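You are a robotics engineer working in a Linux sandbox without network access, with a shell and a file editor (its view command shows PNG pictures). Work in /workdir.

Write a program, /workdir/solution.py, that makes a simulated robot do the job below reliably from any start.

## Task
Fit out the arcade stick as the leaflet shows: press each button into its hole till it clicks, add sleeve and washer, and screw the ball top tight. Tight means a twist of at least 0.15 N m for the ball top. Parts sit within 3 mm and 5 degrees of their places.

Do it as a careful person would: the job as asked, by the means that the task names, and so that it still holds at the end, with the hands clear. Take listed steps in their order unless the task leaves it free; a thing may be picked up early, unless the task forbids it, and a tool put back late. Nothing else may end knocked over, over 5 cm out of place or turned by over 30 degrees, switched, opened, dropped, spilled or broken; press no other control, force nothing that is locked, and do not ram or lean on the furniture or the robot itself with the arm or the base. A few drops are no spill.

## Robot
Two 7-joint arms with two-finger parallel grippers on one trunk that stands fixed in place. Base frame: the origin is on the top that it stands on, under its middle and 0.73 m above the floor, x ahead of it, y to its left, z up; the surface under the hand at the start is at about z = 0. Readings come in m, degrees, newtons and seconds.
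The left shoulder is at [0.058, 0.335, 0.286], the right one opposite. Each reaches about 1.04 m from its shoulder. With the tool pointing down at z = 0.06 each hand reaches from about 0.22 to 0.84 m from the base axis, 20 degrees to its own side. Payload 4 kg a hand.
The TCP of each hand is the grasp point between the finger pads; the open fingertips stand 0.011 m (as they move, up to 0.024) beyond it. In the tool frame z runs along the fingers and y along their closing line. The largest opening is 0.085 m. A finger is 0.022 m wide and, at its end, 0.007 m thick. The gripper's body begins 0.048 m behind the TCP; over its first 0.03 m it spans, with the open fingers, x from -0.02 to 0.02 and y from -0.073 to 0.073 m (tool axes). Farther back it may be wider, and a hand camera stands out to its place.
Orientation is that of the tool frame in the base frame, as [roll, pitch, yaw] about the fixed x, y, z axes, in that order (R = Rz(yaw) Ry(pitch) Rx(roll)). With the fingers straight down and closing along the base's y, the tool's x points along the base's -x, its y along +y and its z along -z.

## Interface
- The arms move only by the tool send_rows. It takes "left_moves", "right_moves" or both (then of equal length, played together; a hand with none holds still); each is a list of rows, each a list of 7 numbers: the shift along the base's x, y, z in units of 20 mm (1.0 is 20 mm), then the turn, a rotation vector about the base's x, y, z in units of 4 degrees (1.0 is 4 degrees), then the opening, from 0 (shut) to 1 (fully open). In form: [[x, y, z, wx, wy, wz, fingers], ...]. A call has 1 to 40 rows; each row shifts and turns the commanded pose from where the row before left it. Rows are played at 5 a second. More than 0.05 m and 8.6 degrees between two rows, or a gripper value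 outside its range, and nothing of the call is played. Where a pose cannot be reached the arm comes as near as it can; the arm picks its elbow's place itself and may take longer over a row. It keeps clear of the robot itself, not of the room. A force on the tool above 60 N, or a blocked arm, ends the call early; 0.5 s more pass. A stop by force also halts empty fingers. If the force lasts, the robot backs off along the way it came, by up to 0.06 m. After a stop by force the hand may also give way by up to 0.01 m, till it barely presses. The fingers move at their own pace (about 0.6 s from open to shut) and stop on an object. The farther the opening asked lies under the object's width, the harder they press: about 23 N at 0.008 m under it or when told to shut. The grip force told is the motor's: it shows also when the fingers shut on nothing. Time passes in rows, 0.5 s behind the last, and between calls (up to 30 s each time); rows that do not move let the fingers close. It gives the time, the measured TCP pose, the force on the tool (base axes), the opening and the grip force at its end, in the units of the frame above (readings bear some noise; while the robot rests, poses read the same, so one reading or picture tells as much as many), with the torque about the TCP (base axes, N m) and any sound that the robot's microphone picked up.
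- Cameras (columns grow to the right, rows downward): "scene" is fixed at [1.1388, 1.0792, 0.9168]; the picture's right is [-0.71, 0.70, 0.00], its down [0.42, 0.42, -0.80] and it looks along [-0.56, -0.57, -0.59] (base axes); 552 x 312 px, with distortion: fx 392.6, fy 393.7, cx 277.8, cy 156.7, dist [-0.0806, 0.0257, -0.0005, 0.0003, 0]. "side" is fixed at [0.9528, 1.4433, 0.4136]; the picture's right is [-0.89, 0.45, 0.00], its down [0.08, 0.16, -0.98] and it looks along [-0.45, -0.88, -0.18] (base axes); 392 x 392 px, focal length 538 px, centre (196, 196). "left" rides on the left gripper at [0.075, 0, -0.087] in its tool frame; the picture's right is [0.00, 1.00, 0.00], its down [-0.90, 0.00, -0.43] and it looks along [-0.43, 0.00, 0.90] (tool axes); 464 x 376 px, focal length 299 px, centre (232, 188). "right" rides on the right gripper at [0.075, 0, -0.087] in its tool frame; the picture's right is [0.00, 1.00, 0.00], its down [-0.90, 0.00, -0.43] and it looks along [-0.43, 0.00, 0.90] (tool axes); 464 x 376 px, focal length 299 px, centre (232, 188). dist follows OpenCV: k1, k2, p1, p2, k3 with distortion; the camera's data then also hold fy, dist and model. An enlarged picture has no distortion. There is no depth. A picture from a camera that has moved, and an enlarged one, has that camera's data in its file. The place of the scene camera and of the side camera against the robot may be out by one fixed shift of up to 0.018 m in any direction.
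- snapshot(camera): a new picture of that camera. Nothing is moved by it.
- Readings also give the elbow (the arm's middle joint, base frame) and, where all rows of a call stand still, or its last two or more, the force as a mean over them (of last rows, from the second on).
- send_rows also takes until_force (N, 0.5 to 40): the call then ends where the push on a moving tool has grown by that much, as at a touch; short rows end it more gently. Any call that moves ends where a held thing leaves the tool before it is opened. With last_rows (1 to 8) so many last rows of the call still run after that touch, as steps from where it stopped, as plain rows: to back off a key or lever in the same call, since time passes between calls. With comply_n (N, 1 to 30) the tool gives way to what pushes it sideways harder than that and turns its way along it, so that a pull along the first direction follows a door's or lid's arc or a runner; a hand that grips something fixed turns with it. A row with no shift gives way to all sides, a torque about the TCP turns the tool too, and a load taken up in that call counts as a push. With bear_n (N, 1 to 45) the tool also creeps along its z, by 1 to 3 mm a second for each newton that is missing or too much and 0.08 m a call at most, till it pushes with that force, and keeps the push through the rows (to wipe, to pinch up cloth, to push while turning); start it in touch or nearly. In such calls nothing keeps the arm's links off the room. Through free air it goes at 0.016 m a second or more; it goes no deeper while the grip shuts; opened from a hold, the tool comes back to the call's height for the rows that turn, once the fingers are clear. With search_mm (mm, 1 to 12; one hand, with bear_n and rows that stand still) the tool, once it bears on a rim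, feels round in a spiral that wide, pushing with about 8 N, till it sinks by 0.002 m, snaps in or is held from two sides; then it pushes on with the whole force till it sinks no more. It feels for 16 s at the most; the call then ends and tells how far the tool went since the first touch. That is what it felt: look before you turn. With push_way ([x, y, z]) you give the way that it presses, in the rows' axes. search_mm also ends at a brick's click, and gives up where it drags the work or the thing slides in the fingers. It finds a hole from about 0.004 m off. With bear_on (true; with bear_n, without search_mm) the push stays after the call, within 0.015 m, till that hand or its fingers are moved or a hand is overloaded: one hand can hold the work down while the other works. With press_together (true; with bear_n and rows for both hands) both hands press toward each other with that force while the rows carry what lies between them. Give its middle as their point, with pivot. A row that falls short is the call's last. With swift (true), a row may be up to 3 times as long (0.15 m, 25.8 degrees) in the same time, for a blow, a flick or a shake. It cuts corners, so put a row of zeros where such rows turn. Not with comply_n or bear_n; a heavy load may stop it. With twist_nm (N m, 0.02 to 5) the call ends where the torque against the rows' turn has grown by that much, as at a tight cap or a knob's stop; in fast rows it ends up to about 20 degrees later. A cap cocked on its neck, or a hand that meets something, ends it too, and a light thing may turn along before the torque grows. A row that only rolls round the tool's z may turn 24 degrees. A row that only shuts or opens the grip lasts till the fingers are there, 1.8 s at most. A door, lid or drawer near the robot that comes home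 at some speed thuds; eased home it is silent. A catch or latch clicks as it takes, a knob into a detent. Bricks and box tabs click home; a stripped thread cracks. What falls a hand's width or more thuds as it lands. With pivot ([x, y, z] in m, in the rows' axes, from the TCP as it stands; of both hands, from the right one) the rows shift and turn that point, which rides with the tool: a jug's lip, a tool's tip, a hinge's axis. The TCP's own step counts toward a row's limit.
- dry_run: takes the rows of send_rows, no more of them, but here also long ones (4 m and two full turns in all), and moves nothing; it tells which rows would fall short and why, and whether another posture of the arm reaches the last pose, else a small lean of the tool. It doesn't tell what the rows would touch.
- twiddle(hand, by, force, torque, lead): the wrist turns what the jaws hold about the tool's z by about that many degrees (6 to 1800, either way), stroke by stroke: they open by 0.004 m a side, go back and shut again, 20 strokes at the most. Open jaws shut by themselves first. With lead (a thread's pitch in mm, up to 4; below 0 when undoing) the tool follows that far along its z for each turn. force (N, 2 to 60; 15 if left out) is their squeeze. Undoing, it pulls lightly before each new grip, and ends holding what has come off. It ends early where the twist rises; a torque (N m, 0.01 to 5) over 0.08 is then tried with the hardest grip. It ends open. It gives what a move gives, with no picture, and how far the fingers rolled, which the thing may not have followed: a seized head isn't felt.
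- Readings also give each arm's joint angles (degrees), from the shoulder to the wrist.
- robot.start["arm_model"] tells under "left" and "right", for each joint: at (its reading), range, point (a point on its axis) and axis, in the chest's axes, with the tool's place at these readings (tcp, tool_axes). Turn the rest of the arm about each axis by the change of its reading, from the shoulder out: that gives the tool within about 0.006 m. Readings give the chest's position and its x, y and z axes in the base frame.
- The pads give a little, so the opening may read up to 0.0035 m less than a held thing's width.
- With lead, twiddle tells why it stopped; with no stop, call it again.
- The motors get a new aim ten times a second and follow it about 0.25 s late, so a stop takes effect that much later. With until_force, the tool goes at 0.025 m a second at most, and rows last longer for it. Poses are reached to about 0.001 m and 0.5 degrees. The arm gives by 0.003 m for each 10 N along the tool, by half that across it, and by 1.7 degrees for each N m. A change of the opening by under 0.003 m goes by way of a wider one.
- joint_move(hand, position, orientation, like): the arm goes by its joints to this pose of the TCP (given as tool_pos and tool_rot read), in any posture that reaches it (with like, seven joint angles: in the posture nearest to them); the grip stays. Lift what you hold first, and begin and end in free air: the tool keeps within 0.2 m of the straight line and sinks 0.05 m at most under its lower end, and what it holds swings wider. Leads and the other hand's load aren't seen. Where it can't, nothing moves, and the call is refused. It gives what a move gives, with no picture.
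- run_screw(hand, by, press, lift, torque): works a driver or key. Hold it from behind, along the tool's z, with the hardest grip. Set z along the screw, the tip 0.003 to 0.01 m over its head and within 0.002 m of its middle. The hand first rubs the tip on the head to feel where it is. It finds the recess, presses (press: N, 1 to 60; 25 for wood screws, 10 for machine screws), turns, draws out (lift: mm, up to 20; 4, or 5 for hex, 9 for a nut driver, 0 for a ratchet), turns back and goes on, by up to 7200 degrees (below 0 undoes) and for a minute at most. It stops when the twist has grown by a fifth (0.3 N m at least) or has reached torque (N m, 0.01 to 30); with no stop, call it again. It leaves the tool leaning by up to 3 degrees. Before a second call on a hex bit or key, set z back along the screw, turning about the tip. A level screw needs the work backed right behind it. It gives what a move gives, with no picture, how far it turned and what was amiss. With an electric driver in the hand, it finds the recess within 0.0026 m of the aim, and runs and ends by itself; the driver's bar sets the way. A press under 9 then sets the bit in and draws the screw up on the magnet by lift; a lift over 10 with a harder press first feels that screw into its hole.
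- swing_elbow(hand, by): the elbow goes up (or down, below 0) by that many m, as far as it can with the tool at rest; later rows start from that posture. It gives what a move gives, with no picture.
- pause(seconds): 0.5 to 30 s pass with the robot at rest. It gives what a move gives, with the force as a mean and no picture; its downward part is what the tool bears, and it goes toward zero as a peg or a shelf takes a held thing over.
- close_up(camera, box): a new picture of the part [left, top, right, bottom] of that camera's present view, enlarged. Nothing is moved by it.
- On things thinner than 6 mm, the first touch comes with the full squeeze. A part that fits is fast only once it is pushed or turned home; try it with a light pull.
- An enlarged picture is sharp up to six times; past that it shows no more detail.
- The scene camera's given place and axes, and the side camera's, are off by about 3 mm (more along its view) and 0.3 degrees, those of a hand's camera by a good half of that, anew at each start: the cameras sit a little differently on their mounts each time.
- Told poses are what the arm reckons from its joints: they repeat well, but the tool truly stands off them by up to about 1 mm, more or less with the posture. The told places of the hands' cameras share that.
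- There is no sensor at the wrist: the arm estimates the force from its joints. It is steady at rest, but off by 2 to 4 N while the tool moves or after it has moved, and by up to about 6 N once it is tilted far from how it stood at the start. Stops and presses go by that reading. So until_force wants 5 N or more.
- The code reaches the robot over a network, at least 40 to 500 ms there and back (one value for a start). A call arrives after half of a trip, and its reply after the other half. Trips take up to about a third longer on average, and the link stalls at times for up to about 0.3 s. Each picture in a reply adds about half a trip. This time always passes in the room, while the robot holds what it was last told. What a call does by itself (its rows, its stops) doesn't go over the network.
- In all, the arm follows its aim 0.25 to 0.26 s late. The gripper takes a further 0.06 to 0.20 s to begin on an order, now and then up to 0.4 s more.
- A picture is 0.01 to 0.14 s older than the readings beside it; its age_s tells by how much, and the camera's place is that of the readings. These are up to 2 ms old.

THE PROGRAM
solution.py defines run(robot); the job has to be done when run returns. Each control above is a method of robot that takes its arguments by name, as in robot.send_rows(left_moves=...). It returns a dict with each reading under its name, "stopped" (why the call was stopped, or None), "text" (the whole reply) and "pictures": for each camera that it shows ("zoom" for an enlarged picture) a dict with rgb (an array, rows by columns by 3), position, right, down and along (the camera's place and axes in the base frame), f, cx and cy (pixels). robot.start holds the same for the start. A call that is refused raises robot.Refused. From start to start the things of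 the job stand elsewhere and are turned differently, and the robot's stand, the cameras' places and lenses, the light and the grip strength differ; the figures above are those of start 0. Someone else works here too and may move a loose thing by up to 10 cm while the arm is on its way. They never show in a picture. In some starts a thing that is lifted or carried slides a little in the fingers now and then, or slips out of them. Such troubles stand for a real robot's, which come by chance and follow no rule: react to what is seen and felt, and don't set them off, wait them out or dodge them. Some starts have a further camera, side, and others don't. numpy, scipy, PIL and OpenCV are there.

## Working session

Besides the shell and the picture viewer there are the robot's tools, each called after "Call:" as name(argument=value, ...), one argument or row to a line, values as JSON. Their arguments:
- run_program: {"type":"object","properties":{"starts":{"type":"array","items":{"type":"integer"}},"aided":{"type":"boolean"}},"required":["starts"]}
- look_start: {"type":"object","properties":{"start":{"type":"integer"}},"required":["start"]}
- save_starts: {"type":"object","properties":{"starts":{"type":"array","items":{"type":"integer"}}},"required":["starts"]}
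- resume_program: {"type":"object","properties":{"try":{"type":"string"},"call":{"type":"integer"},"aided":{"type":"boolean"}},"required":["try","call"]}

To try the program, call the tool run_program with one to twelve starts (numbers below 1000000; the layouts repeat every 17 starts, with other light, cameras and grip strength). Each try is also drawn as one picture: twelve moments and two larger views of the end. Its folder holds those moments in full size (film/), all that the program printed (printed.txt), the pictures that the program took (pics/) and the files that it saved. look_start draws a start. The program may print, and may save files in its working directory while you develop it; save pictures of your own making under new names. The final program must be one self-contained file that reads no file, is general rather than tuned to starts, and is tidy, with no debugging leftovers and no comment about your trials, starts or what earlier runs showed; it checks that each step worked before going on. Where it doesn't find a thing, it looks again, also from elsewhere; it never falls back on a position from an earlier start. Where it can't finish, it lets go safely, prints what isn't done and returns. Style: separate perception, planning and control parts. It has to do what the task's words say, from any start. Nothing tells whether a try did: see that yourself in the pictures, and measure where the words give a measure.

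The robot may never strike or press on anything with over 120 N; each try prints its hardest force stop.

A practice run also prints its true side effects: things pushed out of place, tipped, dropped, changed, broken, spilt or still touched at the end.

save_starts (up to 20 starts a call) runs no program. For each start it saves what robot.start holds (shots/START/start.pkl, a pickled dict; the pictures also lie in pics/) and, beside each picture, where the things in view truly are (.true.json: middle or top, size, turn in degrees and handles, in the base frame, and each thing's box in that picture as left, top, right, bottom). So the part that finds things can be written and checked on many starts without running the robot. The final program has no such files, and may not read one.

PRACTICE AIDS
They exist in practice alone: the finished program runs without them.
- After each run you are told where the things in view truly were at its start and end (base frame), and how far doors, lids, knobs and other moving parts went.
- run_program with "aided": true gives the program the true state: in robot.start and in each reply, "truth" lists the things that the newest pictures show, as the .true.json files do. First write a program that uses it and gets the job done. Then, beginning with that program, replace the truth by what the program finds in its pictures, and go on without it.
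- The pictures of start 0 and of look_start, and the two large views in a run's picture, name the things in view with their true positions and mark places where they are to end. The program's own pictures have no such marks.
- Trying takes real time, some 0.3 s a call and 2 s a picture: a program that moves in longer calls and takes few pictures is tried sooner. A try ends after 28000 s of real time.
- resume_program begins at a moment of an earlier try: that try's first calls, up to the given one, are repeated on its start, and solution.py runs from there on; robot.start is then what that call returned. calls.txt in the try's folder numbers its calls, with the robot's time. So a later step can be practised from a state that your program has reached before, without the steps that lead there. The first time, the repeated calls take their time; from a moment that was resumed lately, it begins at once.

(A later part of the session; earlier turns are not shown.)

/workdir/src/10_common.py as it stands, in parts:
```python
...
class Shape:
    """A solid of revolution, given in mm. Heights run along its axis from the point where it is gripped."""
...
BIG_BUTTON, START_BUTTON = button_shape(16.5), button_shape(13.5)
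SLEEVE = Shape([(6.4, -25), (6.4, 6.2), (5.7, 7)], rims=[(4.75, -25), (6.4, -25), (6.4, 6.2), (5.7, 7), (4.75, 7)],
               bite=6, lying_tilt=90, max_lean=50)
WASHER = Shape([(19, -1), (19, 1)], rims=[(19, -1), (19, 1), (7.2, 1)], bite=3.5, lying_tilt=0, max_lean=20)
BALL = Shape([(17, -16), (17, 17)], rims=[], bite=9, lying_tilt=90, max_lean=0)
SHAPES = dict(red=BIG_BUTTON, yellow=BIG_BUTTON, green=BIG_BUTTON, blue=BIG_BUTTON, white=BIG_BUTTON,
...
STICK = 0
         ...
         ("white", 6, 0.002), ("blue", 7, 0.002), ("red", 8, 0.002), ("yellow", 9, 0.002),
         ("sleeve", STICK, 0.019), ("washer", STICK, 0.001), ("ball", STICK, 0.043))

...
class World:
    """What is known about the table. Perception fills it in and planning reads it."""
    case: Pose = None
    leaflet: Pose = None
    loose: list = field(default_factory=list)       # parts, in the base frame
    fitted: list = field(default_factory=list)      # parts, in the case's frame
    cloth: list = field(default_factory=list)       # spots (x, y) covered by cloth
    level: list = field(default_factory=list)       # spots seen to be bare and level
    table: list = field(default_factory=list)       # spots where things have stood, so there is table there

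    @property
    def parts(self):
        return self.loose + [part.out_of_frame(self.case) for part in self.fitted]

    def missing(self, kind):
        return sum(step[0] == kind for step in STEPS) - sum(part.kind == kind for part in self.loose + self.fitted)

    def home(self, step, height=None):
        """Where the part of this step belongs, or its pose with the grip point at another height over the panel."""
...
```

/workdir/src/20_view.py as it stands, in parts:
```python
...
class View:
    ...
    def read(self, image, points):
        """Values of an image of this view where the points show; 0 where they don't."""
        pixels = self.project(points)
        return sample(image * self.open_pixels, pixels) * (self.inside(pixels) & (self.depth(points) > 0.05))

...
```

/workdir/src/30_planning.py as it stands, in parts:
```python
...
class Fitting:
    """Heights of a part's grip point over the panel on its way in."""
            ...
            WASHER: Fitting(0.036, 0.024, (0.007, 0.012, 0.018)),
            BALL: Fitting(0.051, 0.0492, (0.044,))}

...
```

```bash
cd /workdir && cat src/40_control.py src/50_lookout.py
```

```text
# ======================================================================================
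# Control
# ======================================================================================

class Setback(Exception):
    """A step went wrong in a way that a fresh look and another try may mend."""


class Slipped(Setback):
    """The held part left the fingers."""


class Arm:
    """One arm with its gripper and camera. Rows are relative, so it keeps the commanded pose."""

    def __init__(self, robot, name):
        self.robot, self.name, self.reading = robot, name, robot.start
        chest = Pose(np.array(robot.start["chest position"]), np.transpose(robot.start["chest axes"]))
        self.chain = Chain(robot.start["arm_model"][name], chest)
        self.aim = self.pose
        self.opening = float(np.clip(self.gap / FULL_GAP, 0, 1))
        self.mount = np.zeros(6)    # shift and turn of the camera on its mount; zero till it is measured
        self.held = None            # the part in the fingers, in the tool frame
        self.sounds = []

    @property
    def pose(self):
        axes = Rotation.from_euler("xyz", self.reading[self.name + "_tool_rot"], degrees=True)
        return Pose(np.array(self.reading[self.name + "_tool_pos"]), axes.as_matrix())

    @property
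    def q(self):
        return np.radians(self.reading[self.name + "_joint angles"])

    @property
    def gap(self):
        return self.reading[self.name + "_finger_gap"]

    @property
    def load(self):
        """The held part, in the base frame."""
        return self.held.out_of_frame(self.pose)

    @property
    def spheres(self):
        return np.concatenate([hand_spheres(self.gap)] + ([load_spheres(self.held)] if self.held else []))

    def _take(self, reply):
        self.reading = reply
        self.sounds += [line for line in reply["text"].splitlines() if line.startswith("heard")]
        if self.held is not None and ("left the tool" in reply["text"] or self.gap < self.held.shape.radius):
            self.aim = self.pose
            raise Slipped("the part slipped out of the fingers")

    def _rows(self, start, goal, step):
        shift, twist = goal.p - start.p, np.degrees(rotvec_of(goal.R @ start.R.T))
        count = int(np.clip(np.ceil(max(length(shift) / step, length(twist) / 6)), 1, 38))
        return [[*map(float, shift / count / 0.02), *map(float, twist / count / 4), self.opening]] * count

    def _still(self, count):
        return [[0.0] * 6 + [self.opening]] * count

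    def _send(self, rows, **options):
        self._take(self.robot.send_rows(**{self.name + "_moves": rows}, **options))

    def settle(self):
        self._send(self._still(2))

    def corrected(self, goal):
        """The pose to command so that the tool comes to the goal; in free air it rests slightly off its aim."""
        return Pose(goal.p + self.aim.p - self.pose.p, goal.R @ self.pose.R.T @ self.aim.R)

    def move(self, goal, step=0.012):
        """Straight to a pose through free air."""
        self._send(self._rows(self.aim, goal, step) + self._still(1))
        self.aim = goal
        if self.reading["stopped"] or "out of reach" in self.reading["text"]:
            self.aim = self.pose
            if length(self.pose.p - goal.p) > 0.004:
                raise Setback("the hand did not get where it was sent")

    def feel(self, goal, force=6.0, step=0.005):
        """Straight toward a pose till something is touched; tells whether it was."""
        start = self.aim
        self._send(self._rows(start, goal, step), until_force=force)
        text, way = self.reading["text"], unit(goal.p - start.p)
        self.aim = goal
        if "out of reach" in text or (self.reading["stopped"] and "row's line" not in text):
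            self.aim = self.pose
            if length(self.pose.p - goal.p) > 0.003 and not self.reading["stopped"]:
                raise Setback("the hand did not get where it was sent")
        elif self.reading["stopped"]:
            self.aim = Pose(start.p + way * ((self.pose.p - start.p) @ way), goal.R)
        return bool(self.reading["stopped"])

    def search(self, way, width_mm, force=8.0):
        """Feels round in a spiral till the held part sinks onto its place."""
        self._send(self._still(4), bear_n=force, search_mm=width_mm, push_way=[float(x) for x in way])
        self.aim = self.pose

    def set_gap(self, gap):
        """Opens or shuts the fingers and waits for them."""
        self.opening = float(np.clip(gap / FULL_GAP, 0, 1))
        self._send(self._still(3))

    def release(self, gap):
        self.held = None
        self.set_gap(gap)

    def joint_move(self, q, splits=3):
        """By the joints to a posture; tells whether the robot took the order.

        A refused move is split where the upper arm passes the vertical, or else in the middle.
        """
        goal, now = self.chain.pose(q), self.q
        try:
            reply = self.robot.joint_move(
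                hand=self.name, position=[float(x) for x in goal.p], like=[float(x) for x in np.degrees(q)],
                orientation=[float(x) for x in Rotation.from_matrix(goal.R).as_euler("xyz", degrees=True)])
        except self.robot.Refused:
            share = now[1] / (now[1] - q[1]) if now[1] * q[1] < -0.002 else 0.5
            return splits > 0 and all(self.joint_move(x, splits - 1) for x in (now + share * (q - now), q))
        self._take(reply)
        self.aim = goal
        if reply["stopped"] or length(self.pose.p - goal.p) > 0.004:
            self.aim = self.pose
            raise Setback("the arm was stopped on its way")
        return True

    def twiddle(self, degrees, torque, lead_mm):
        """Turns what lies between the fingers; gives the degrees after which the torque was met, or None."""
        self.held = None
        self._take(self.robot.twiddle(hand=self.name, by=degrees, torque=torque, lead=lead_mm))
        self.aim, self.opening = self.pose, float(np.clip(self.gap / FULL_GAP, 0, 1))
        rolled = re.search(r"fingers rolled: (-?[\d.]+)", self.reading["text"])
        return abs(float(rolled[1])) if rolled and "rose to the torque" in self.reading["text"] else None

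    def _view(self, picture):
        return View(picture, self.mount, self.pose, self.gap)

    def snapshot(self):
        return self._view(self.robot.snapshot(camera=self.name)["pictures"][self.name])

    def close_up(self, point, half_size):
        """An enlarged picture of what lies within half_size of a point."""
        lens = self.robot.start["pictures"][self.name]
        size = np.array(lens["rgb"].shape[1::-1], float)
        x = CAMERA_AXES @ (self.pose.to_local(point) - CAMERA_PLACE)
        depth = max(x[2], 0.03)
        half = size * np.clip(lens["f"] * half_size / depth / size[1], 1 / 12, 0.45)
        middle = np.clip([lens["cx"], lens["cy"]] + lens["f"] * x[:2] / depth, half, size - half)
        box = [float(v) for v in (*(middle - half), *(middle + half))]
        return self._view(self.robot.close_up(camera=self.name, box=box)["pictures"]["zoom"])


class Rig:
    """The two arms and their travel among the known things. One arm works while the other is parked."""

    def __init__(self, robot, world):
        self.world, self.rng = world, np.random.default_rng(0)
        self.working, self.idle = Arm(robot, "left"), Arm(robot, "right")

    def obstacles(self, arm, other_posture=None):
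        other = self.idle if arm is self.working else self.working
        posture = other.q if other_posture is None else other_posture
        return Obstacles(self.world, arm.chain, other.chain.links(posture[None])[0], self.world.parts)

    def rise(self, arm):
        """Straight up to the height at which the hand may travel."""
        short = HOVER - lowest_point(arm.aim.p[None], arm.aim.R[None], arm.spheres)[0]
        if short > 0.006:
            arm.move(arm.aim.shifted(short * UP))

    def travel(self, arm, postures):
        """Goes to the first of the postures to which there is a free way, and gives its index."""
        self.rise(arm)
        for index, posture in enumerate(postures):
            if np.abs(posture - arm.q).max() < 0.01:
                return index
            route = plan_route(self.obstacles(arm).with_floor(HOVER - 0.02), arm.q, posture, arm.spheres, self.rng)
            if route is not None and all(arm.joint_move(q) for q in route):
                return index
        raise Setback("there is no free way for the arm")

    def reach(self, arm, reaches):
        """Goes to the hover of one of the reaches and comes to rest there."""
        index = self.travel(arm, [r.hover for r in reaches])
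        arm.settle()
        return index

    def parking(self, arm, work):
        other = self.idle if arm is self.working else self.working
        return plan_parking(self.obstacles(arm), arm.q, work, other.chain.shoulder)

    def park(self, arm, work):
        self.travel(arm, self.parking(arm, work))

    def choose(self, plan, work, switch=True):
        """Makes that arm the working one for which plan(arm, obstacles) finds something, and gives what it finds.

        work holds the places that the other arm has to leave free.
        """
        found = plan(self.working, self.obstacles(self.working))
        for arm, other in [(self.working, self.idle), (self.idle, self.working)][:1 + switch]:
            if not found:
                postures = self.parking(other, work)
                if plan(arm, self.obstacles(arm, postures[0])):
                    self.travel(other, postures)
                    self.working, self.idle = arm, other
                    found = plan(arm, self.obstacles(arm))
        return found


# ======================================================================================
# The job
# ======================================================================================

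# Where the camera is aimed in a search, in the leaflet's frame: before the leaflet first, then all round.
NEAR_AIMS = ((-0.15, -0.16), (0.1, -0.14), (0.33, -0.14), (0.33, -0.36), (0.1, -0.36), (-0.15, -0.38))
FAR_AIMS = ((-0.4, -0.4), (-0.42, -0.12), (0.38, 0.04), (0.56, -0.14), (0.56, -0.4), (0.33, -0.58), (0.05, -0.58))


class Lookout:
    """Moves the cameras about and keeps the world up to date with what they show."""

    def __init__(self, robot, rig):
        self.robot, self.rig, self.world = robot, rig, rig.world
        self.case_is_fresh = False

    def look_at(self, target, distances, slant=0, earlier=(), switch=True):
        """Aims the working arm's camera at a point; tells whether it could."""
        rig = self.rig
        reaches = rig.choose(lambda arm, obstacles: plan_views(obstacles, arm.q, target, distances, arm.spheres,
                                                               slant, earlier),
                             [target], switch and rig.working.held is None)
        if not reaches:
            return False
        try:
            rig.reach(rig.working, reaches)
        except Slipped:
            raise
        except Setback:
            return False
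        return True

    def tour(self, first=()):
        """Aims the camera at one place after another, and yields at each."""
        near, far = ([self.world.leaflet.to_world([u, v, 0.02]) for u, v in aims] for aims in (NEAR_AIMS, FAR_AIMS))
        for targets, distances, slant in ((first, (0.34, 0.4, 0.46), 0), (near + far, (0.38, 0.44, 0.32), 0),
                                          (list(first) + near, (0.3, 0.36, 0.42), 35)):
            for target in targets:
                if self.look_at(target, distances, slant):
                    yield self.rig.working

    def locate_leaflet(self):
        rig, pictures = self.rig, self.robot.start["pictures"]
        views = [View(pictures["scene"])]
        views += [View(pictures[arm.name], tool=arm.pose, gap=arm.gap) for arm in (rig.working, rig.idle)]
        self.world.leaflet = find_leaflet(views)
        shoulder = rig.working.chain.shoulder
        for azimuth in (-20, -60, 20):
            if self.world.leaflet is None:
                p = shoulder * [1, 1, 0] + 0.3 * direction(azimuth, 90) + 0.34 * UP
                rig.travel(rig.working, [r.hover for r in rank_reaches(
                    rig.obstacles(rig.working), rig.working.q, p[None], tool_axes([azimuth], [25]), np.zeros(3),
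                    rig.working.spheres)])
                views[0] = View(self.robot.snapshot(camera="scene")["pictures"]["scene"])
                views.append(rig.working.snapshot())
                self.world.leaflet = find_leaflet(views)
        if self.world.leaflet is None:
            raise Setback("the leaflet was not found")

    def locate_case(self):
        world = self.world
        for arm in self.tour([world.case.p] if world.case else []):
            case = find_case(arm.snapshot(), arm.mount)
            if case is not None:
                world.case = case
                world.table += list(case.to_world(np.c_[CASE_HALF * [[1, 1], [1, -1], [-1, 1], [-1, -1]],
                                                        np.zeros(4)])[:, :2])
                return
        raise Setback("the case was not found")

    def calibrate(self):
        """Measures how the working arm's camera sits on its mount, from three looks at the printed rings."""
        arm, world, views = self.rig.working, self.world, []
        for slant in (10, 30, 30):
            if self.look_at(world.case.p, (0.26, 0.32, 0.4), slant, views, switch=False):
                views.append(arm.snapshot())
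        if len(views) < 2:
            return False
        case, mount, share = fit_case(views, world.case, np.zeros(6), CALIBRATING, world.parts,
                                      (7, 5, 4, 3, 2, 1, 0.6, 0.6))
        if share > 0.45:
            world.case, arm.mount = case, mount
        return share > 0.45

    def track_case(self):
        """Measures the case anew; tells whether that went without finding it moved and without moving the hand.

        Where the rings don't show from here it looks from above, and relies on that look the next time.
        """
        arm, world, before = self.rig.working, self.world, self.world.case
        view = arm.snapshot()
        case, _, share = fit_case([view], before, arm.mount, TRACKING, world.parts + ([arm.load] if arm.held else []))
        if share < 0.5:
            case = find_case(view, arm.mount)
        if case is None and self.case_is_fresh:
            return True
        if case is None:
            self.locate_case()
            self.case_is_fresh = True
            return False
        world.case = case
        return length(case.to_world(RINGS * [1, 1, 0]) - before.to_world(RINGS * [1, 1, 0])).max() < 0.006

    def is_known(self, view, spot):
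        pixel = view.project(spot)
        return any(part_distance(view.on_plane(pixel, part.middle), part) < 0.006 for part in self.world.parts)

    def add_part(self, part):
        """Takes a part into the world, unless its place is taken; one that all but stands upright does so."""
        world = self.world
        if part.tilt < 4:
            part = Part(part.kind, part.middle - UP * (part.shape.bottom + part.shape.top) / 2, UP, part.score)
        if any(part_distance(part.middle, other) < 0.002 for other in world.parts):
            return None
        world.loose.append(part)
        world.table.append(part.centre[:2])
        return part

    def scan(self, near=None, on_case=False):
        """Takes a picture, and a close-up of each blob that may be a missing part or lies near a point."""
        arm, world = self.rig.working, self.world
        view = arm.snapshot()
        if near is None:
            cloth, level = map_table(view)
            world.cloth += [spot for spot in cloth if world.leaflet.to_local([*spot, 0])[1] < 0.1]
            world.level += level
        for kind, spots in spot_parts(view, 0.02).items():
            tries = 4 if kind in HUES else 3 if near is None else 1
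            for spot in spots:
                wanted = world.missing(kind) > 0 if near is None else length((spot - near)[:2]) < 0.075
                top = view.on_plane(view.project(spot), world.case.p + 0.01 * UP)
                floor = MAT_THICKNESS / 2
                if world.over_case(top, 0.004):
                    spot, floor, wanted = top, top[2] - 0.01, wanted and on_case
                local = world.leaflet.to_local(spot)
                on_leaflet = local[1] > 0.01 and abs(local[0]) < LEAFLET_HALF_WIDTH or local[1] > 0.2
                if wanted and tries and not on_leaflet and not self.is_known(view, spot):
                    tries -= 1
                    part = identify_part(arm.close_up(spot, 0.04), kind, spot, floor)
                    if part is not None and -0.012 < part.lowest - floor < 0.06:
                        self.add_part(part)

    def search(self, first=(), on_case=False):
        """Looks round till no part is missing."""
        for _ in self.tour(first):
            self.scan(on_case=on_case)
            if all(self.world.missing(kind) <= 0 for kind in SHAPES):
                return

    def confirm(self, part):
        """A fresh close look at a loose part. Gives the part as it lies now, or forgets it and gives None."""
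        view = self.rig.working.close_up(part.middle, 0.036)
        seen = identify_part(view, part.kind, part.middle, self.world.floor_under(part), part)
        self.world.loose.remove(part)
        if seen is None:
            return None
        if seen.shape is BALL:
            seen = Part(seen.kind, seen.centre, part.axis)
        seen = self.add_part(seen)
        return seen if seen and seen.kind == part.kind else None

    def inspect_ball(self, ball):
        """Looks for the ball's hole from all sides; if none shows, it is taken to lie as was thought."""
        world, views = self.world, []
        while len(views) < 4 and self.look_at(ball.centre, (0.24, 0.3, 0.36), 52, views):
            views.append(self.rig.working.close_up(ball.centre, 0.034))
            seen = match_part(views[-1], [ball], 0.012)
            axis = find_hole(views[-1], seen) if seen else None
            if axis is not None:
                world.loose[world.loose.index(ball)] = ball = Part(ball.kind, seen.centre, axis)
                break
        return ball

    def check_grip(self):
        """Measures anew how the held part sits in the fingers; tells whether it was seen."""
        arm = self.rig.working
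        seen = match_held(arm.close_up(arm.load.middle, 0.03), arm.held)
        if seen is None or abs(seen.centre[1]) > 0.003 or abs(seen.axis[1]) > 0.2:
            return False
        arm.held = Part(seen.kind, seen.centre, arm.held.axis) if seen.shape is BALL else seen
        return True

    def check_place(self, step):
        """The part of a step as it sits at its place, or None if it is not seen there."""
        world, shape = self.world, SHAPES[step[0]]
        home = world.home(step)
        view = self.rig.working.close_up(home.centre + 0.004 * UP, 0.036)
        view.hidden_below = world.home(step, 0.0).centre[2] - 0.0003
        heights = np.linspace(step[2], FITTINGS[shape].entry, 6)
        return match_part(view, [world.home(step, h) for h in heights], 0.004)
```

```bash
cd /workdir && cat src/60_job.py; cat dev/build.sh dev/hooks.py dev/dbg.py dev/lg
```

```text
TRIES_PER_STEP = 14
TIGHT = 0.28        # N m; well over the 0.15 that counts as tight
THREAD_PITCH = 1.0  # mm
LOOKING_GAP = 0.055  # the camera looks between the fingers


class Job:
    """Takes the leaflet's steps in their order, and checks each before it goes on."""

    def __init__(self, robot):
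        self.world = World()
        self.rig = Rig(robot, self.world)
        self.lookout = Lookout(robot, self.rig)
        self.done = 0           # steps that are finished; a further fitted part is in place but not yet fast
        self.lost_at = None     # where a part was last seen that has gone missing since
        self.setbacks = 0       # in this step
        self.misses = 0         # of the ball top on its stud
        self.tight = False      # whether the ball top has stood the twist

    @property
    def arm(self):
        return self.rig.working

    def noise(self, count):
        """Random costs, so that a try after a setback differs from the one before."""
        return self.rig.rng.random(count) * min(0.8 * self.setbacks, 3)

    # ---- Getting hold of a part

    def fitters(self, step):
        """Shoulders of the arms that can put in this step's part from a plain grip."""
        shape, found = SHAPES[step[0]], []
        for arm in (self.rig.working, self.rig.idle):
            obstacles = self.rig.obstacles(arm, other_posture=np.zeros(7))
            if any(plan_insertion(obstacles, arm.q, plain_grip(step[0], lean), step)
                   for lean in {0, min(shape.max_lean, 19), -min(shape.max_lean, 19)}):
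                found.append(arm.chain.shoulder)
        return found or [self.arm.chain.shoulder]

    def plan_fetch(self, part, step):
        """Grasps of a part, and whether it can go straight in from them or has to be set down in a better way."""
        rig, work, shoulders = self.rig, [part.centre, self.world.home(step).centre], self.fitters(step)

        def direct(arm, obstacles):
            if part.shape is BALL and part.tilt > 1:
                return []
            return plan_pick(obstacles, arm.q, part, part.shape.max_lean,
                             lambda held, q: plan_insertion(obstacles.without(part), q, held, step), self.noise)

        def by_way_of_table(tilt):
            return lambda arm, obstacles: plan_pick(
                obstacles, arm.q, part, 135 if tilt else 90,
                lambda held, q: plan_put_down(obstacles.without(part), q, held, shoulders, tilt), self.noise)

        may_stay = any(shoulder is self.arm.chain.shoulder for shoulder in shoulders)
        for switch in (False, True) if may_stay else (True,):
            for plan in (direct, by_way_of_table(0), by_way_of_table(part.shape.lying_tilt)):
                grasps = rig.choose(plan, work, switch)
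                if grasps:
                    return grasps, plan is direct
        raise Setback("no arm can get hold of the part")

    def approach(self, part, step):
        """Brings the open fingers over a part, with a fresh look at it and at what lies around it."""
        looked_from = None
        for _ in range(5):
            grasps, direct = self.plan_fetch(part, step)
            arm = self.arm
            if looked_from is None and not arm.mount.any() and self.lookout.calibrate():
                continue
            grasp = grasps[self.rig.reach(arm, [g.reach for g in grasps])]
            if (looked_from and length(looked_from.p - arm.pose.p) < 0.025
                    and length(rotvec_of(looked_from.R.T @ arm.pose.R)) < 0.6):
                return part, grasp, direct
            if arm.gap < LOOKING_GAP - 0.002:
                arm.set_gap(LOOKING_GAP)
            seen = self.lookout.confirm(part)
            if seen is None:
                self.lost_at = part.middle
                raise Setback("the part is not where it was")
            if part.shape is BALL and length(seen.centre - part.centre) > 0.006:
                raise Setback("the ball top has moved")
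            if looked_from is None:
                self.lookout.scan(near=seen.middle)
            part, looked_from = seen, arm.pose
        raise Setback("the hand found no steady way to the part")

    def pick(self, part, grasp):
        arm, world, width = self.arm, self.world, part.shape.width
        arm.set_gap(width + APPROACH_PLAY)
        hover, goal = arm.aim, arm.corrected(grasp.reach.pose)
        touched = arm.feel(goal.shifted(0.003 * UP), 7.0) or arm.feel(goal.shifted(-0.006 * grasp.low * UP), step=0.001)
        if touched and (arm.aim.p - goal.p)[2] > (0.005 if grasp.low else 0.002):
            arm.move(hover)
            raise Setback("the fingers met something on their way down")
        if touched:
            arm.move(arm.aim.shifted((tip_reach(width) - tip_reach(arm.gap) + 0.0003) * UP))
        arm.set_gap(0)
        if not -0.0045 < arm.gap - width < 0.003:
            arm.set_gap(width + APPROACH_PLAY)
            arm.move(hover)
            raise Setback("the fingers did not close on the part")
        world.loose.remove(part)
        if part.tilt < 1 and part.shape is not WASHER and not world.over_case(part.centre):
            world.level.append(part.centre[:2])
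        arm.held = grasp.held
        arm.move(hover, step=0.008)
        self.lookout.check_grip()

    def put_down(self, step):
        """Sets the held part on a free and level spot, upright if the grip allows it."""
        arm, rig = self.arm, self.rig
        obstacles, shoulders = rig.obstacles(arm), self.fitters(step)
        reaches = (plan_put_down(obstacles, arm.q, arm.held, shoulders, 0)
                   or plan_put_down(obstacles, arm.q, arm.held, shoulders, arm.held.shape.lying_tilt))
        if not reaches:
            raise Setback("there is no place to set the part down")
        reach = reaches[rig.reach(arm, reaches)]
        target = arm.held.out_of_frame(reach.pose)
        self.lookout.check_grip()
        hover, goal = arm.aim, arm.corrected(pose_for(arm.held, target, reach.pose.R))
        if not arm.feel(goal.shifted(0.005 * UP), 7.0):
            arm.feel(goal.shifted(-0.011 * UP), 5.0, step=0.0012)
        self.let_go()
        arm.move(hover, step=0.008)

    def let_go(self):
        part = self.arm.load
        self.arm.release(part.shape.width + RELEASE_PLAY)
        self.lookout.add_part(part)

    # ---- Putting it in

    def height(self):
        """Of the held part's grip point over the panel."""
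        return self.world.case.to_local(self.arm.load.centre)[2]

    def carry(self, step):
        """Takes the held part over its place; tells whether the grip allows it to be put in."""
        arm = self.arm
        for _ in range(4):
            reaches = self.rig.choose(lambda _, obstacles: plan_insertion(obstacles, arm.q, arm.held, step),
                                      [self.world.home(step).centre], switch=False)
            if not reaches:
                return False
            self.rig.reach(arm, reaches)
            self.lookout.check_grip()
            if self.lookout.track_case() and angle_between(arm.load.axis, self.world.case.R[:, 2]) < 8:
                return True
        raise Setback("the part could not be brought over its place")

    def line_up(self, step):
        """Brings the held part, by sight, to just over its hole or the stud."""
        arm, height = self.arm, FITTINGS[self.arm.held.shape].entry + 0.005
        for _ in range(3):
            arm.move(arm.corrected(pose_for(arm.held, self.world.home(step, height), arm.pose.R)))
            self.lookout.check_grip()
            if not self.lookout.track_case():
                raise Setback("the case has moved")
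            if length(arm.load.centre - self.world.home(step, height).centre) < 0.0015:
                break
        arm.move(arm.corrected(pose_for(arm.held, self.world.home(step, height - 0.002), arm.pose.R)))

    def insert(self, step):
        """Lowers the held part into its hole or onto the shaft; tells whether it went in."""
        arm, fitting, normal = self.arm, FITTINGS[self.arm.held.shape], self.world.case.R[:, 2]
        for _ in range(3):
            self.line_up(step)
            goal = release_pose(self.rig.obstacles(arm), arm.q, arm.held, step, arm.pose.R)
            if goal is None:
                return False
            over, goal = arm.aim, arm.corrected(goal)
            arm.feel(goal, step=0.002)
            if self.height() > fitting.caught:
                arm.search(-normal, 3)
                if self.height() < fitting.caught and arm.held.shape is not BALL:
                    arm.feel(arm.aim.shifted(normal * min((goal.p - arm.aim.p) @ normal, -0.0002)), step=0.002)
            if self.height() < fitting.caught:
                return True
            arm.move(over, step=0.004)
        self.misses += arm.held.shape is BALL
        return False

    def leave_in_place(self, step):
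        """Lets go of the part that has gone in; from now on it counts as part of the case."""
        arm, shape = self.arm, self.arm.held.shape
        if shape is BALL:
            off_axis = arm.pose.R[:, 0] * arm.held.centre[0]
            self.world.fitted.append(arm.load.in_frame(self.world.case))
            if length(off_axis) > 0.0008:
                arm.release(shape.width + RELEASE_PLAY)
                arm.move(arm.aim.shifted(off_axis))
            self.twist()
        else:
            self.world.fitted.append(self.world.home(step).in_frame(self.world.case))
            arm.release(shape.width + RELEASE_PLAY)
        arm.move(arm.aim.shifted(0.045 * self.world.case.R[:, 2]), step=0.008)

    # ---- Making it fast

    def not_in_place(self, step, seen):
        """Takes the last fitted part back among the loose ones, as it was seen or as lost."""
        self.world.fitted.pop()
        if seen is None or self.lookout.add_part(seen) is None:
            self.lost_at = self.world.home(step).centre
        return Setback("the part is not in its place")

    def press(self, step):
        """Presses a button that rests in its hole till it clicks."""
        rig, world = self.rig, self.world
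        reaches = rig.choose(lambda arm, obstacles: plan_press(obstacles, arm.q, world.home(step)), [world.case.p])
        if not reaches:
            raise Setback("no arm can press the button")
        arm, planned = self.arm, world.home(step)
        rig.rise(arm)
        arm.set_gap(0)
        for _ in range(3):
            reach = reaches[rig.reach(arm, reaches)]
            if self.lookout.track_case():
                break
        if length(world.home(step).centre - planned.centre) > 0.005:
            raise Setback("the case has moved")
        seen, home = self.lookout.check_place(step), world.home(step)
        offset = seen and home.frame.to_local(seen.centre)
        if seen is None or length(offset[:2]) > 0.004 or offset[2] > 0.016 or angle_between(seen.axis, home.axis) > 16:
            raise self.not_in_place(step, seen)
        hover, top = arm.aim, arm.corrected(reach.pose.shifted(home.centre - planned.centre))
        arm.sounds.clear()
        for force in (9, 22, 36):
            arm.move(top.shifted((max(offset[2], 0) + 0.005) * home.axis))
            arm.feel(top.shifted(-0.016 * home.axis), force, step=0.0015)
            if any("snap" in sound for sound in arm.sounds):
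                arm.move(hover, step=0.008)
                return
        arm.move(hover, step=0.008)
        seen = self.lookout.check_place(step)
        if seen is None or length(seen.centre - home.centre) > 0.0015 or angle_between(seen.axis, home.axis) > 4:
            raise Setback("the button did not click")

    def look_at_place(self, step):
        """The part of this step as it sits, from up to three sides; raises a setback unless it is near its place."""
        views, seen = [], None
        for _ in range(3):
            home = self.world.home(step)
            if self.lookout.look_at(home.centre, (0.22, 0.28, 0.34), 35, views):
                views.append(self.arm.snapshot())
                self.lookout.track_case()
                seen, home = self.lookout.check_place(step) or seen, self.world.home(step)
                slack = 0.007 if home.shape is BALL else 0.0025
                if seen and length(seen.centre - home.centre) < slack and angle_between(seen.axis, home.axis) < 10:
                    return seen
        raise self.not_in_place(step, seen)

    def twist(self):
        """Screws the ball top down till a further try no longer turns it."""
        self.tight = False
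        for _ in range(8):
            rolled = self.arm.twiddle(1800, TIGHT, THREAD_PITCH)
            if rolled is not None and rolled < 45:
                self.tight = True
                break
        self.arm.set_gap(BALL.width + APPROACH_PLAY + 0.004)

    def screw(self, step):
        """Checks the ball top; if it is on its stud but not tight, takes hold of it again and turns it on."""
        seen = self.look_at_place(step)
        if self.tight and length(seen.centre - self.world.home(step).centre) < 0.0025:
            return
        held, world = plain_grip("ball", 0), self.world
        reaches = self.rig.choose(
            lambda arm, obstacles: plan_insertion(obstacles.without(seen), arm.q, held, step), [world.case.p])
        if reaches:
            arm = self.arm
            arm.set_gap(BALL.width + APPROACH_PLAY)
            self.rig.reach(arm, reaches)
            hover = arm.aim
            if self.lookout.track_case():
                target = world.home(step, world.case.to_local(seen.centre)[2])
                if not arm.feel(arm.corrected(pose_for(held, target, arm.pose.R)), 7.0):
                    self.twist()
                arm.move(Pose(hover.p, arm.aim.R), step=0.008)
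        raise Setback("the ball top had to be turned again")

    # ---- The steps

    def next_part(self, step):
        kind, world = step[0], self.world
        if self.lost_at is not None or not any(p.kind == kind for p in world.loose):
            self.lookout.search([] if self.lost_at is None else [self.lost_at * [1, 1, 0] + 0.02 * UP], on_case=True)
            self.lost_at = None
        parts = [p for p in world.loose if p.kind == kind]
        if not parts:
            raise Setback("the part was not found")
        costs = [p.tilt / 90 + length(p.centre - world.case.p) for p in parts] + self.noise(len(parts))
        part = parts[np.argmin(costs)]
        if part.shape is BALL:
            part = self.lookout.inspect_ball(part)
            if self.misses and part.tilt < 1:
                self.misses = 0
                world.loose[world.loose.index(part)] = part = Part(kind, part.centre, direction(0, 70))
        return part

    def attempt(self, step):
        """Takes a step on from however far it has got; tells whether it is finished."""
        self.lookout.case_is_fresh = False
        if len(self.world.fitted) == self.done:
            direct = True
            if self.arm.held is None:
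                part, grasp, direct = self.approach(self.next_part(step), step)
                self.pick(part, grasp)
            if not (direct and self.carry(step) and self.insert(step)):
                self.put_down(step)
                return False
            self.leave_in_place(step)
        shape = SHAPES[step[0]]
        if shape is BALL:
            self.screw(step)
        elif shape in (SLEEVE, WASHER):
            self.look_at_place(step)
        else:
            self.press(step)
        return True

    def take_step(self, step):
        self.setbacks = 0
        for _ in range(TRIES_PER_STEP):
            try:
                if self.attempt(step):
                    return True
            except Setback as setback:
                print(f"Step {self.done + 1} ({step[0]}): {setback}; trying again.")
                self.setbacks += 1
                if isinstance(setback, Slipped):
                    self.lost_at, self.arm.held = self.arm.load.centre, None
        return False

    def prepare(self):
        """Finds the leaflet, the case and the parts."""
        world = self.world
        self.lookout.locate_leaflet()
        self.rig.park(self.rig.idle, [world.leaflet.to_world([u, v, 0]) for u, v in NEAR_AIMS])
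        self.lookout.locate_case()
        self.lookout.calibrate()
        self.lookout.search()

    def withdraw(self):
        """Sets down what may still be held and takes the hands clear."""
        arm = self.arm
        try:
            if arm.held is not None:
                try:
                    self.put_down(STEPS[self.done])
                except Setback:
                    arm.feel(arm.aim.shifted((-0.005 - arm.load.lowest) * UP), 5.0)
                    self.let_go()
            self.rig.park(arm, [self.world.case.p if self.world.case else arm.pose.p])
        except Setback as setback:
            print(f"The hand stays where it is: {setback}.")

    def run(self):
        try:
            self.prepare()
            while self.done < len(STEPS) and self.take_step(STEPS[self.done]):
                self.done += 1
        except Setback as setback:
            print(f"Cannot begin: {setback}.")
        self.withdraw()
        undone = [step[0] for step in STEPS[self.done:]]
        print("Not done: " + ", ".join(undone) if undone else "The arcade stick is fitted out.")


def run(robot):
    Job(robot).run()
#!/bin/bash
cd /workdir; cat src/*.py "$@" > solution.py
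# ---------------------------------------------------------------- dev hooks
import pickle, time as _time
np.set_printoptions(precision=4, suppress=True, linewidth=200)
NAMES = {'small start button':'start','shaft sleeve':'sleeve','dust washer':'washer','ball top':'ball'}
def true_parts(truth):
    out=[]
    for t in truth:
        k = NAMES.get(t['name'], t['name'].split()[0] if 'push button' in t['name'] else None)
        if k: out.append((k,np.array(t['centre']),t['yaw'],t['tilt']))
    return out
def true_world(truth):
    w=World()
    for t in truth:
        if t['name']=='arcade stick case': w.case=Pose(np.r_[t['centre'][:2],PANEL_HEIGHT],turn([0,0,np.radians(t['yaw'])]))
        if t['name']=='project mat':
            R=turn([0,0,np.radians(t['yaw'])]); w.leaflet=Pose(np.r_[t['centre'][:2],0]+R@[0,0.176,0],R)
        if 't-shirt' in t['name']: w.cloth=np.array(t['corners'])[:,:2]
    if w.leaflet is None:
        t=[t for t in truth if t['name']=='dust washer'][0]; R=turn([0,0,np.radians(t['yaw'])])
        w.leaflet=Pose(np.r_[t['centre'][:2],0]+R@[-0.118,0.176-0.08,0],R)
    for k,c,yaw,tilt in true_parts(truth):
        s=SHAPES[k]; a=direction(yaw,tilt); w.loose.append(Part(k,c-a*(s.top+s.bottom)/2,a))
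    return w
class Spy:
    def __init__(s,robot):
        s.r=robot; s.start=robot.start; s.Refused=robot.Refused; s.log=[]; s.n=0; s.last=robot.start; s.npic=0; s.t0=_time.time()
        s.f=open('calls.log','w'); s.truth=robot.start.get('truth')
    def __getattr__(s,name):
        def call(**kw):
            s.n+=1; t=_time.time()
            try: r=getattr(s.r,name)(**kw)
            except s.Refused as e:
                print(s.n,name,'REFUSED',e,{k:(np.round(v,3).tolist() if k!='hand' and 'moves' not in k and k!='camera' else '') for k,v in kw.items()},file=s.f,flush=True); raise
            if 'left_tool_pos' in r: s.last=r
            if r.get('truth'): s.truth=r['truth']
            h=kw.get('hand') or ('left' if 'left_moves' in kw else 'right' if 'right_moves' in kw else kw.get('camera'))
            txt=' / '.join(l for l in r['text'].split('\n') if not l.startswith(('t:','left_','right_','chest','left joints','right joints'))).replace('the force on the tool changed by as much as was asked; the commanded pose now lies on the row\'s line, as far along as the tool got','TOUCH')
            if 'left_tool_pos' in r and h in('left','right'):
                print(s.n,name,h[0],'t',r['t'],r[h+'_tool_pos'],r[h+'_tool_rot'],'F',r[h+'_ft_force'],'gap',r[h+'_finger_gap'],'q',[round(x) for x in r[h+'_joint angles']],{k:v for k,v in kw.items() if k in('until_force','search_mm','by')} or '',txt,file=s.f,flush=True)
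            else: print(s.n,name,h,txt[:200] if name=='dry_run' else '',file=s.f,flush=True)
            for c,p in r.get('pictures',{}).items():
                cv2.imwrite(f'p{s.n:03d}.png',np.asarray(p['rgb'])[:,:,::-1])
                s.log.append(dict(n=s.n,cam=h,zoom=c=='zoom',pic={k:v for k,v in p.items() if k!='rgb'},reading={k:v for k,v in s.last.items() if k not in('pictures','truth','text','arm_model')},truth=s.truth,note=dict(NOTE)))
            return r
        return call
    def dump(s):
        pickle.dump(dict(start={k:v for k,v in s.start.items()},pics=s.log),open('log.pkl','wb'))
NOTE={}
# ---------------------------------------------------------------- dev tracing
import builtins as _b
def _say(*a): _b.print('   #',*a,file=SPY.f,flush=True)
def _fmt(p): return p and f"{p.kind} {(p.centre*1000).round(1)} ax {p.axis.round(3)} tilt {p.tilt:.1f} sc {p.score:.2f}"
def _overlay(view,parts):
    im=np.ascontiguousarray(np.clip(255*(view.rgb[:,:,::-1]/max(np.percentile(view.rgb,99),120))**0.8,0,255).astype(np.uint8))
    for p in parts:
        if p is None: continue
        for u,v in view.project(outline(p,view,0.0012)[0]): cv2.circle(im,(int(u*16),int(v*16)),12,(0,255,255) if p.kind!='yellow' else (255,0,0),-1,cv2.LINE_AA,4)
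    cv2.imwrite(f'o{SPY.n:03d}.jpg',im)
def _truth(p):
    if p is None or not SPY.truth: return ''
    t=[t for t in true_parts(SPY.truth) if t[0]==p.kind]
    if not t: return ''
    t=min(t,key=lambda t:length(t[1]-p.middle)); return f"| err {((p.middle-t[1])*1000).round(1)} true tilt {t[3]}"
def _wrap(name,after):
    f=globals()[name]
    def g(*a,**k):
        t=_time.process_time(); r=f(*a,**k); after(r,a,_time.process_time()-t); return r
    globals()[name]=g
_wrap('identify_part',lambda r,a,t:(_say('identify',a[1],(a[2]*1000).round(),'->',_fmt(r),_truth(r)),_overlay(a[0],[r])))
_wrap('match_held',lambda r,a,t:(_say('held',_fmt(a[1]),'->',_fmt(r),_truth(r and r.out_of_frame(a[0].tool))),_overlay(a[0],[r and r.out_of_frame(a[0].tool)])))
_wrap('find_hole',lambda r,a,t:(_say('hole',r),_overlay(a[0],[a[1]])))
_wrap('fit_case',lambda r,a,t:_say('case',(r[0].p*1000).round(1),np.degrees(rotvec_of(r[0].R)).round(2),'moved',((r[0].p-a[1].p)*1000).round(1),'share %.2f'%r[2],*(('mount',(r[1][:3]*1000).round(2),np.degrees(r[1][3:]).round(2)) if len(a[0])>1 else ())))
_wrap('plan_pick',lambda r,a,t:_say('plan_pick',_fmt(a[2]),'lean<=',a[3],'->',r and ('cost %.1f clear %.1f'%(r[0].reach.cost,r[0].reach.clearance*1000),'lean',round(angle_between(r[0].held.axis,-UP)),'low',r[0].low),'cpu %.1f'%t))
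_wrap('plan_route',lambda r,a,t:(r is None or t>1) and _say('route',r and len(r),'cpu %.1f'%t))
def _method(cls,name,after=None):
    f=getattr(cls,name)
    def g(self,*a,**k):
        _say('>>',name,*[x if isinstance(x,tuple) else '' for x in a]); r=f(self,*a,**k)
        if after: after(self,r,a)
        return r
    setattr(cls,name,g)
for _n in('approach','pick','put_down','carry','leave_in_place','press','look_at_place','twist','screw','attempt','withdraw'): _method(Job,_n)
_method(Job,'insert',lambda s,r,a:_say('inserted',r,'height %.1f'%(1000*s.height())))
for _n in('search','calibrate','locate_case','inspect_ball'): _method(Lookout,_n)
_mp=match_part
def _cp(self,step,f=Lookout.check_place):
    global match_part
    def m(view,g,reach):
        r=_mp(view,g,reach); _overlay(view,[r]); return r
    match_part=m
    try: r=f(self,step)
    finally: match_part=_mp
    _say('place',_fmt(r),'offset',r and (self.world.home(step).frame.to_local(r.centre)*1000).round(1),_truth(r)); return r
Lookout.check_place=_cp
def print(*a,**k):
    _b.print(*a,**k)
    if 'file' not in k: _say('PRINT',*a)
_run=run
def run(robot):
    global SPY
    SPY=Spy(robot)
    try: _run(SPY)
    finally:
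        SPY.dump(); _b.print('calls',SPY.n,'t',SPY.last['t'],'cpu',round(_time.process_time()))
#!/bin/bash
# lg run pattern [before] [after] [occurrence]
f=/workdir/runs/$1/calls.log
n=$(grep -v "^[0-9]* \(snapshot\|close_up\)" $f | grep -n -- "$2" | sed -n "${5:-1}p" | cut -d: -f1)
python3 - "$f" $n ${3:-10} ${4:-10} <<'P'
import sys,re
f,n,b,a=sys.argv[1],*map(int,sys.argv[2:]); out=[]; last=''
for l in open(f):
    l=l.rstrip()
    if re.match(r'\d+ (snapshot|close_up)',l): last=l.split()[0]; continue
    l=re.sub(r' q \[.*?\]','',l); l=re.sub(r' +',' ',l).replace('send_rows','rows').replace('joint_move','jm').replace("'until_force': ",'uf')
    out.append(((last+l) if re.match(r' # (ident|held|case|place|hole)',l) else l)[:230])
print('\n'.join(out[max(0,n-1-b):n+a]))
P
```

```bash
cd /workdir && python3 - <<'P'
import re
def sub(f,a,b,n=1):
    s=open(f).read(); assert s.count(a)==n,(f,a,s.count(a)); open(f,'w').write(s.replace(a,b))
f='src/10_common.py'
sub(f,'''SLEEVE = Shape([(6.4, -25), (6.4, 6.2), (5.7, 7)], rims=[(4.75, -25), (6.4, -25), (6.4, 6.2), (5.7, 7), (4.75, 7)],
               bite=6, lying_tilt=90, max_lean=50)''','''SLEEVE = Shape([(6.55, -25), (6.55, 6.3), (5.85, 7)], rims=[(4.8, -25), (6.55, -25), (6.55, 6.3), (5.85, 7), (4.8, 7)],
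               bite=6, lying_tilt=90, max_lean=50)''')
sub(f,'Shape([(17, -16), (17, 17)]','Shape([(17.5, -16.5), (17.5, 17.5)]')
sub(f,'("ball", STICK, 0.043))','("ball", STICK, 0.0425))')
sub(f,'''    table: list = field(default_factory=list)       # spots where things have stood, so there is table there
''','''    table: list = field(default_factory=list)       # spots where things have stood, so there is table there
    doubts: list = field(default_factory=list)      # points where a part was seen that could not be taken
''')
f='src/30_planning.py'
sub(f,'BALL: Fitting(0.051, 0.0492, (0.044,))','BALL: Fitting(0.051, 0.0485, (0.044,))')
P
grep -n "sleeve" runs/011_start*/calls.log | grep identify | grep -v None | cut -c1-220 | head -40
```

```text
runs/011_start14/calls.log:37:   # identify sleeve [437.  87.  20.] -> washer [421.8  74.8  13.3] ax [0.008 0.005 1.   ] tilt 0.6 sc 0.80 | err [-0.2 -1.2 -2.7] true tilt 0
runs/011_start14/calls.log:56:   # identify sleeve [197. 146.  20.] -> sleeve [198.  145.2  34.3] ax [ 0.003 -0.003  1.   ] tilt 0.2 sc 0.87 | err [ 3.  -0.7  3.3] true tilt 0
runs/011_start14/calls.log:688:   # identify sleeve [198. 145.  25.] -> sleeve [196.5 147.4  35. ] ax [-0.004  0.004  1.   ] tilt 0.3 sc 0.80 | err [1.6 1.4 4. ] true tilt 0
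runs/011_start14/calls.log:753:   # identify sleeve [602. 371.  72.] -> sleeve [601.4 370.5  81.3] ax [ 0.007 -0.01   1.   ] tilt 0.7 sc 0.63 | err [ 1.3 -0.4  4.4] true tilt 0
runs/011_start5/calls.log:29:   # identify sleeve [469. 125.  20.] -> washer [458.4 110.   13.6] ax [0.003 0.008 1.   ] tilt 0.5 sc 0.77 | err [ 1.4 -1.  -2.4] true tilt 0
runs/011_start5/calls.log:52:   # identify sleeve [396. -26.  20.] -> sleeve [396.8 -21.5  35.8] ax [-0.002  0.004  1.   ] tilt 0.2 sc 0.77 | err [1.9 1.4 4.8] true tilt 0
runs/011_start7/calls.log:36:   # identify sleeve [434.  88.  20.] -> washer [420.5  70.    8.8] ax [ 0.024 -0.022  0.999] tilt 1.9 sc 0.78 | err [-1.5 -6.  -7.2] true tilt 0
runs/011_start7/calls.log:63:   # identify sleeve [461. -49.  20.] -> sleeve [468.2 -57.   25.3] ax [0.329 0.006 0.944] tilt 19.2 sc 0.55 | err [ 51.3 -88.1  -5.2] true tilt 0
runs/011_start8/calls.log:31:   # identify sleeve [469. 125.  20.] -> washer [455.3 109.8  12.6] ax [0.008 0.007 1.   ] tilt 0.6 sc 0.78 | err [-1.7 -1.2 -3.4] true tilt 0
runs/011_start8/calls.log:89:   # identify sleeve [231. 335.  20.] -> sleeve [226.6 337.6  32.4] ax [ 0.002 -0.     1.   ] tilt 0.1 sc 0.86 | err [ 0.6 -0.4  7.4] true tilt 0
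runs/011_start8/calls.log:418:   # identify sleeve [491.  -3.  20.] -> sleeve [498.7  -7.    4. ] ax [-0.689 -0.723 -0.055] tilt 93.2 sc 0.60 | err [ 278.9 -338.5  -11.5] true tilt 0
```

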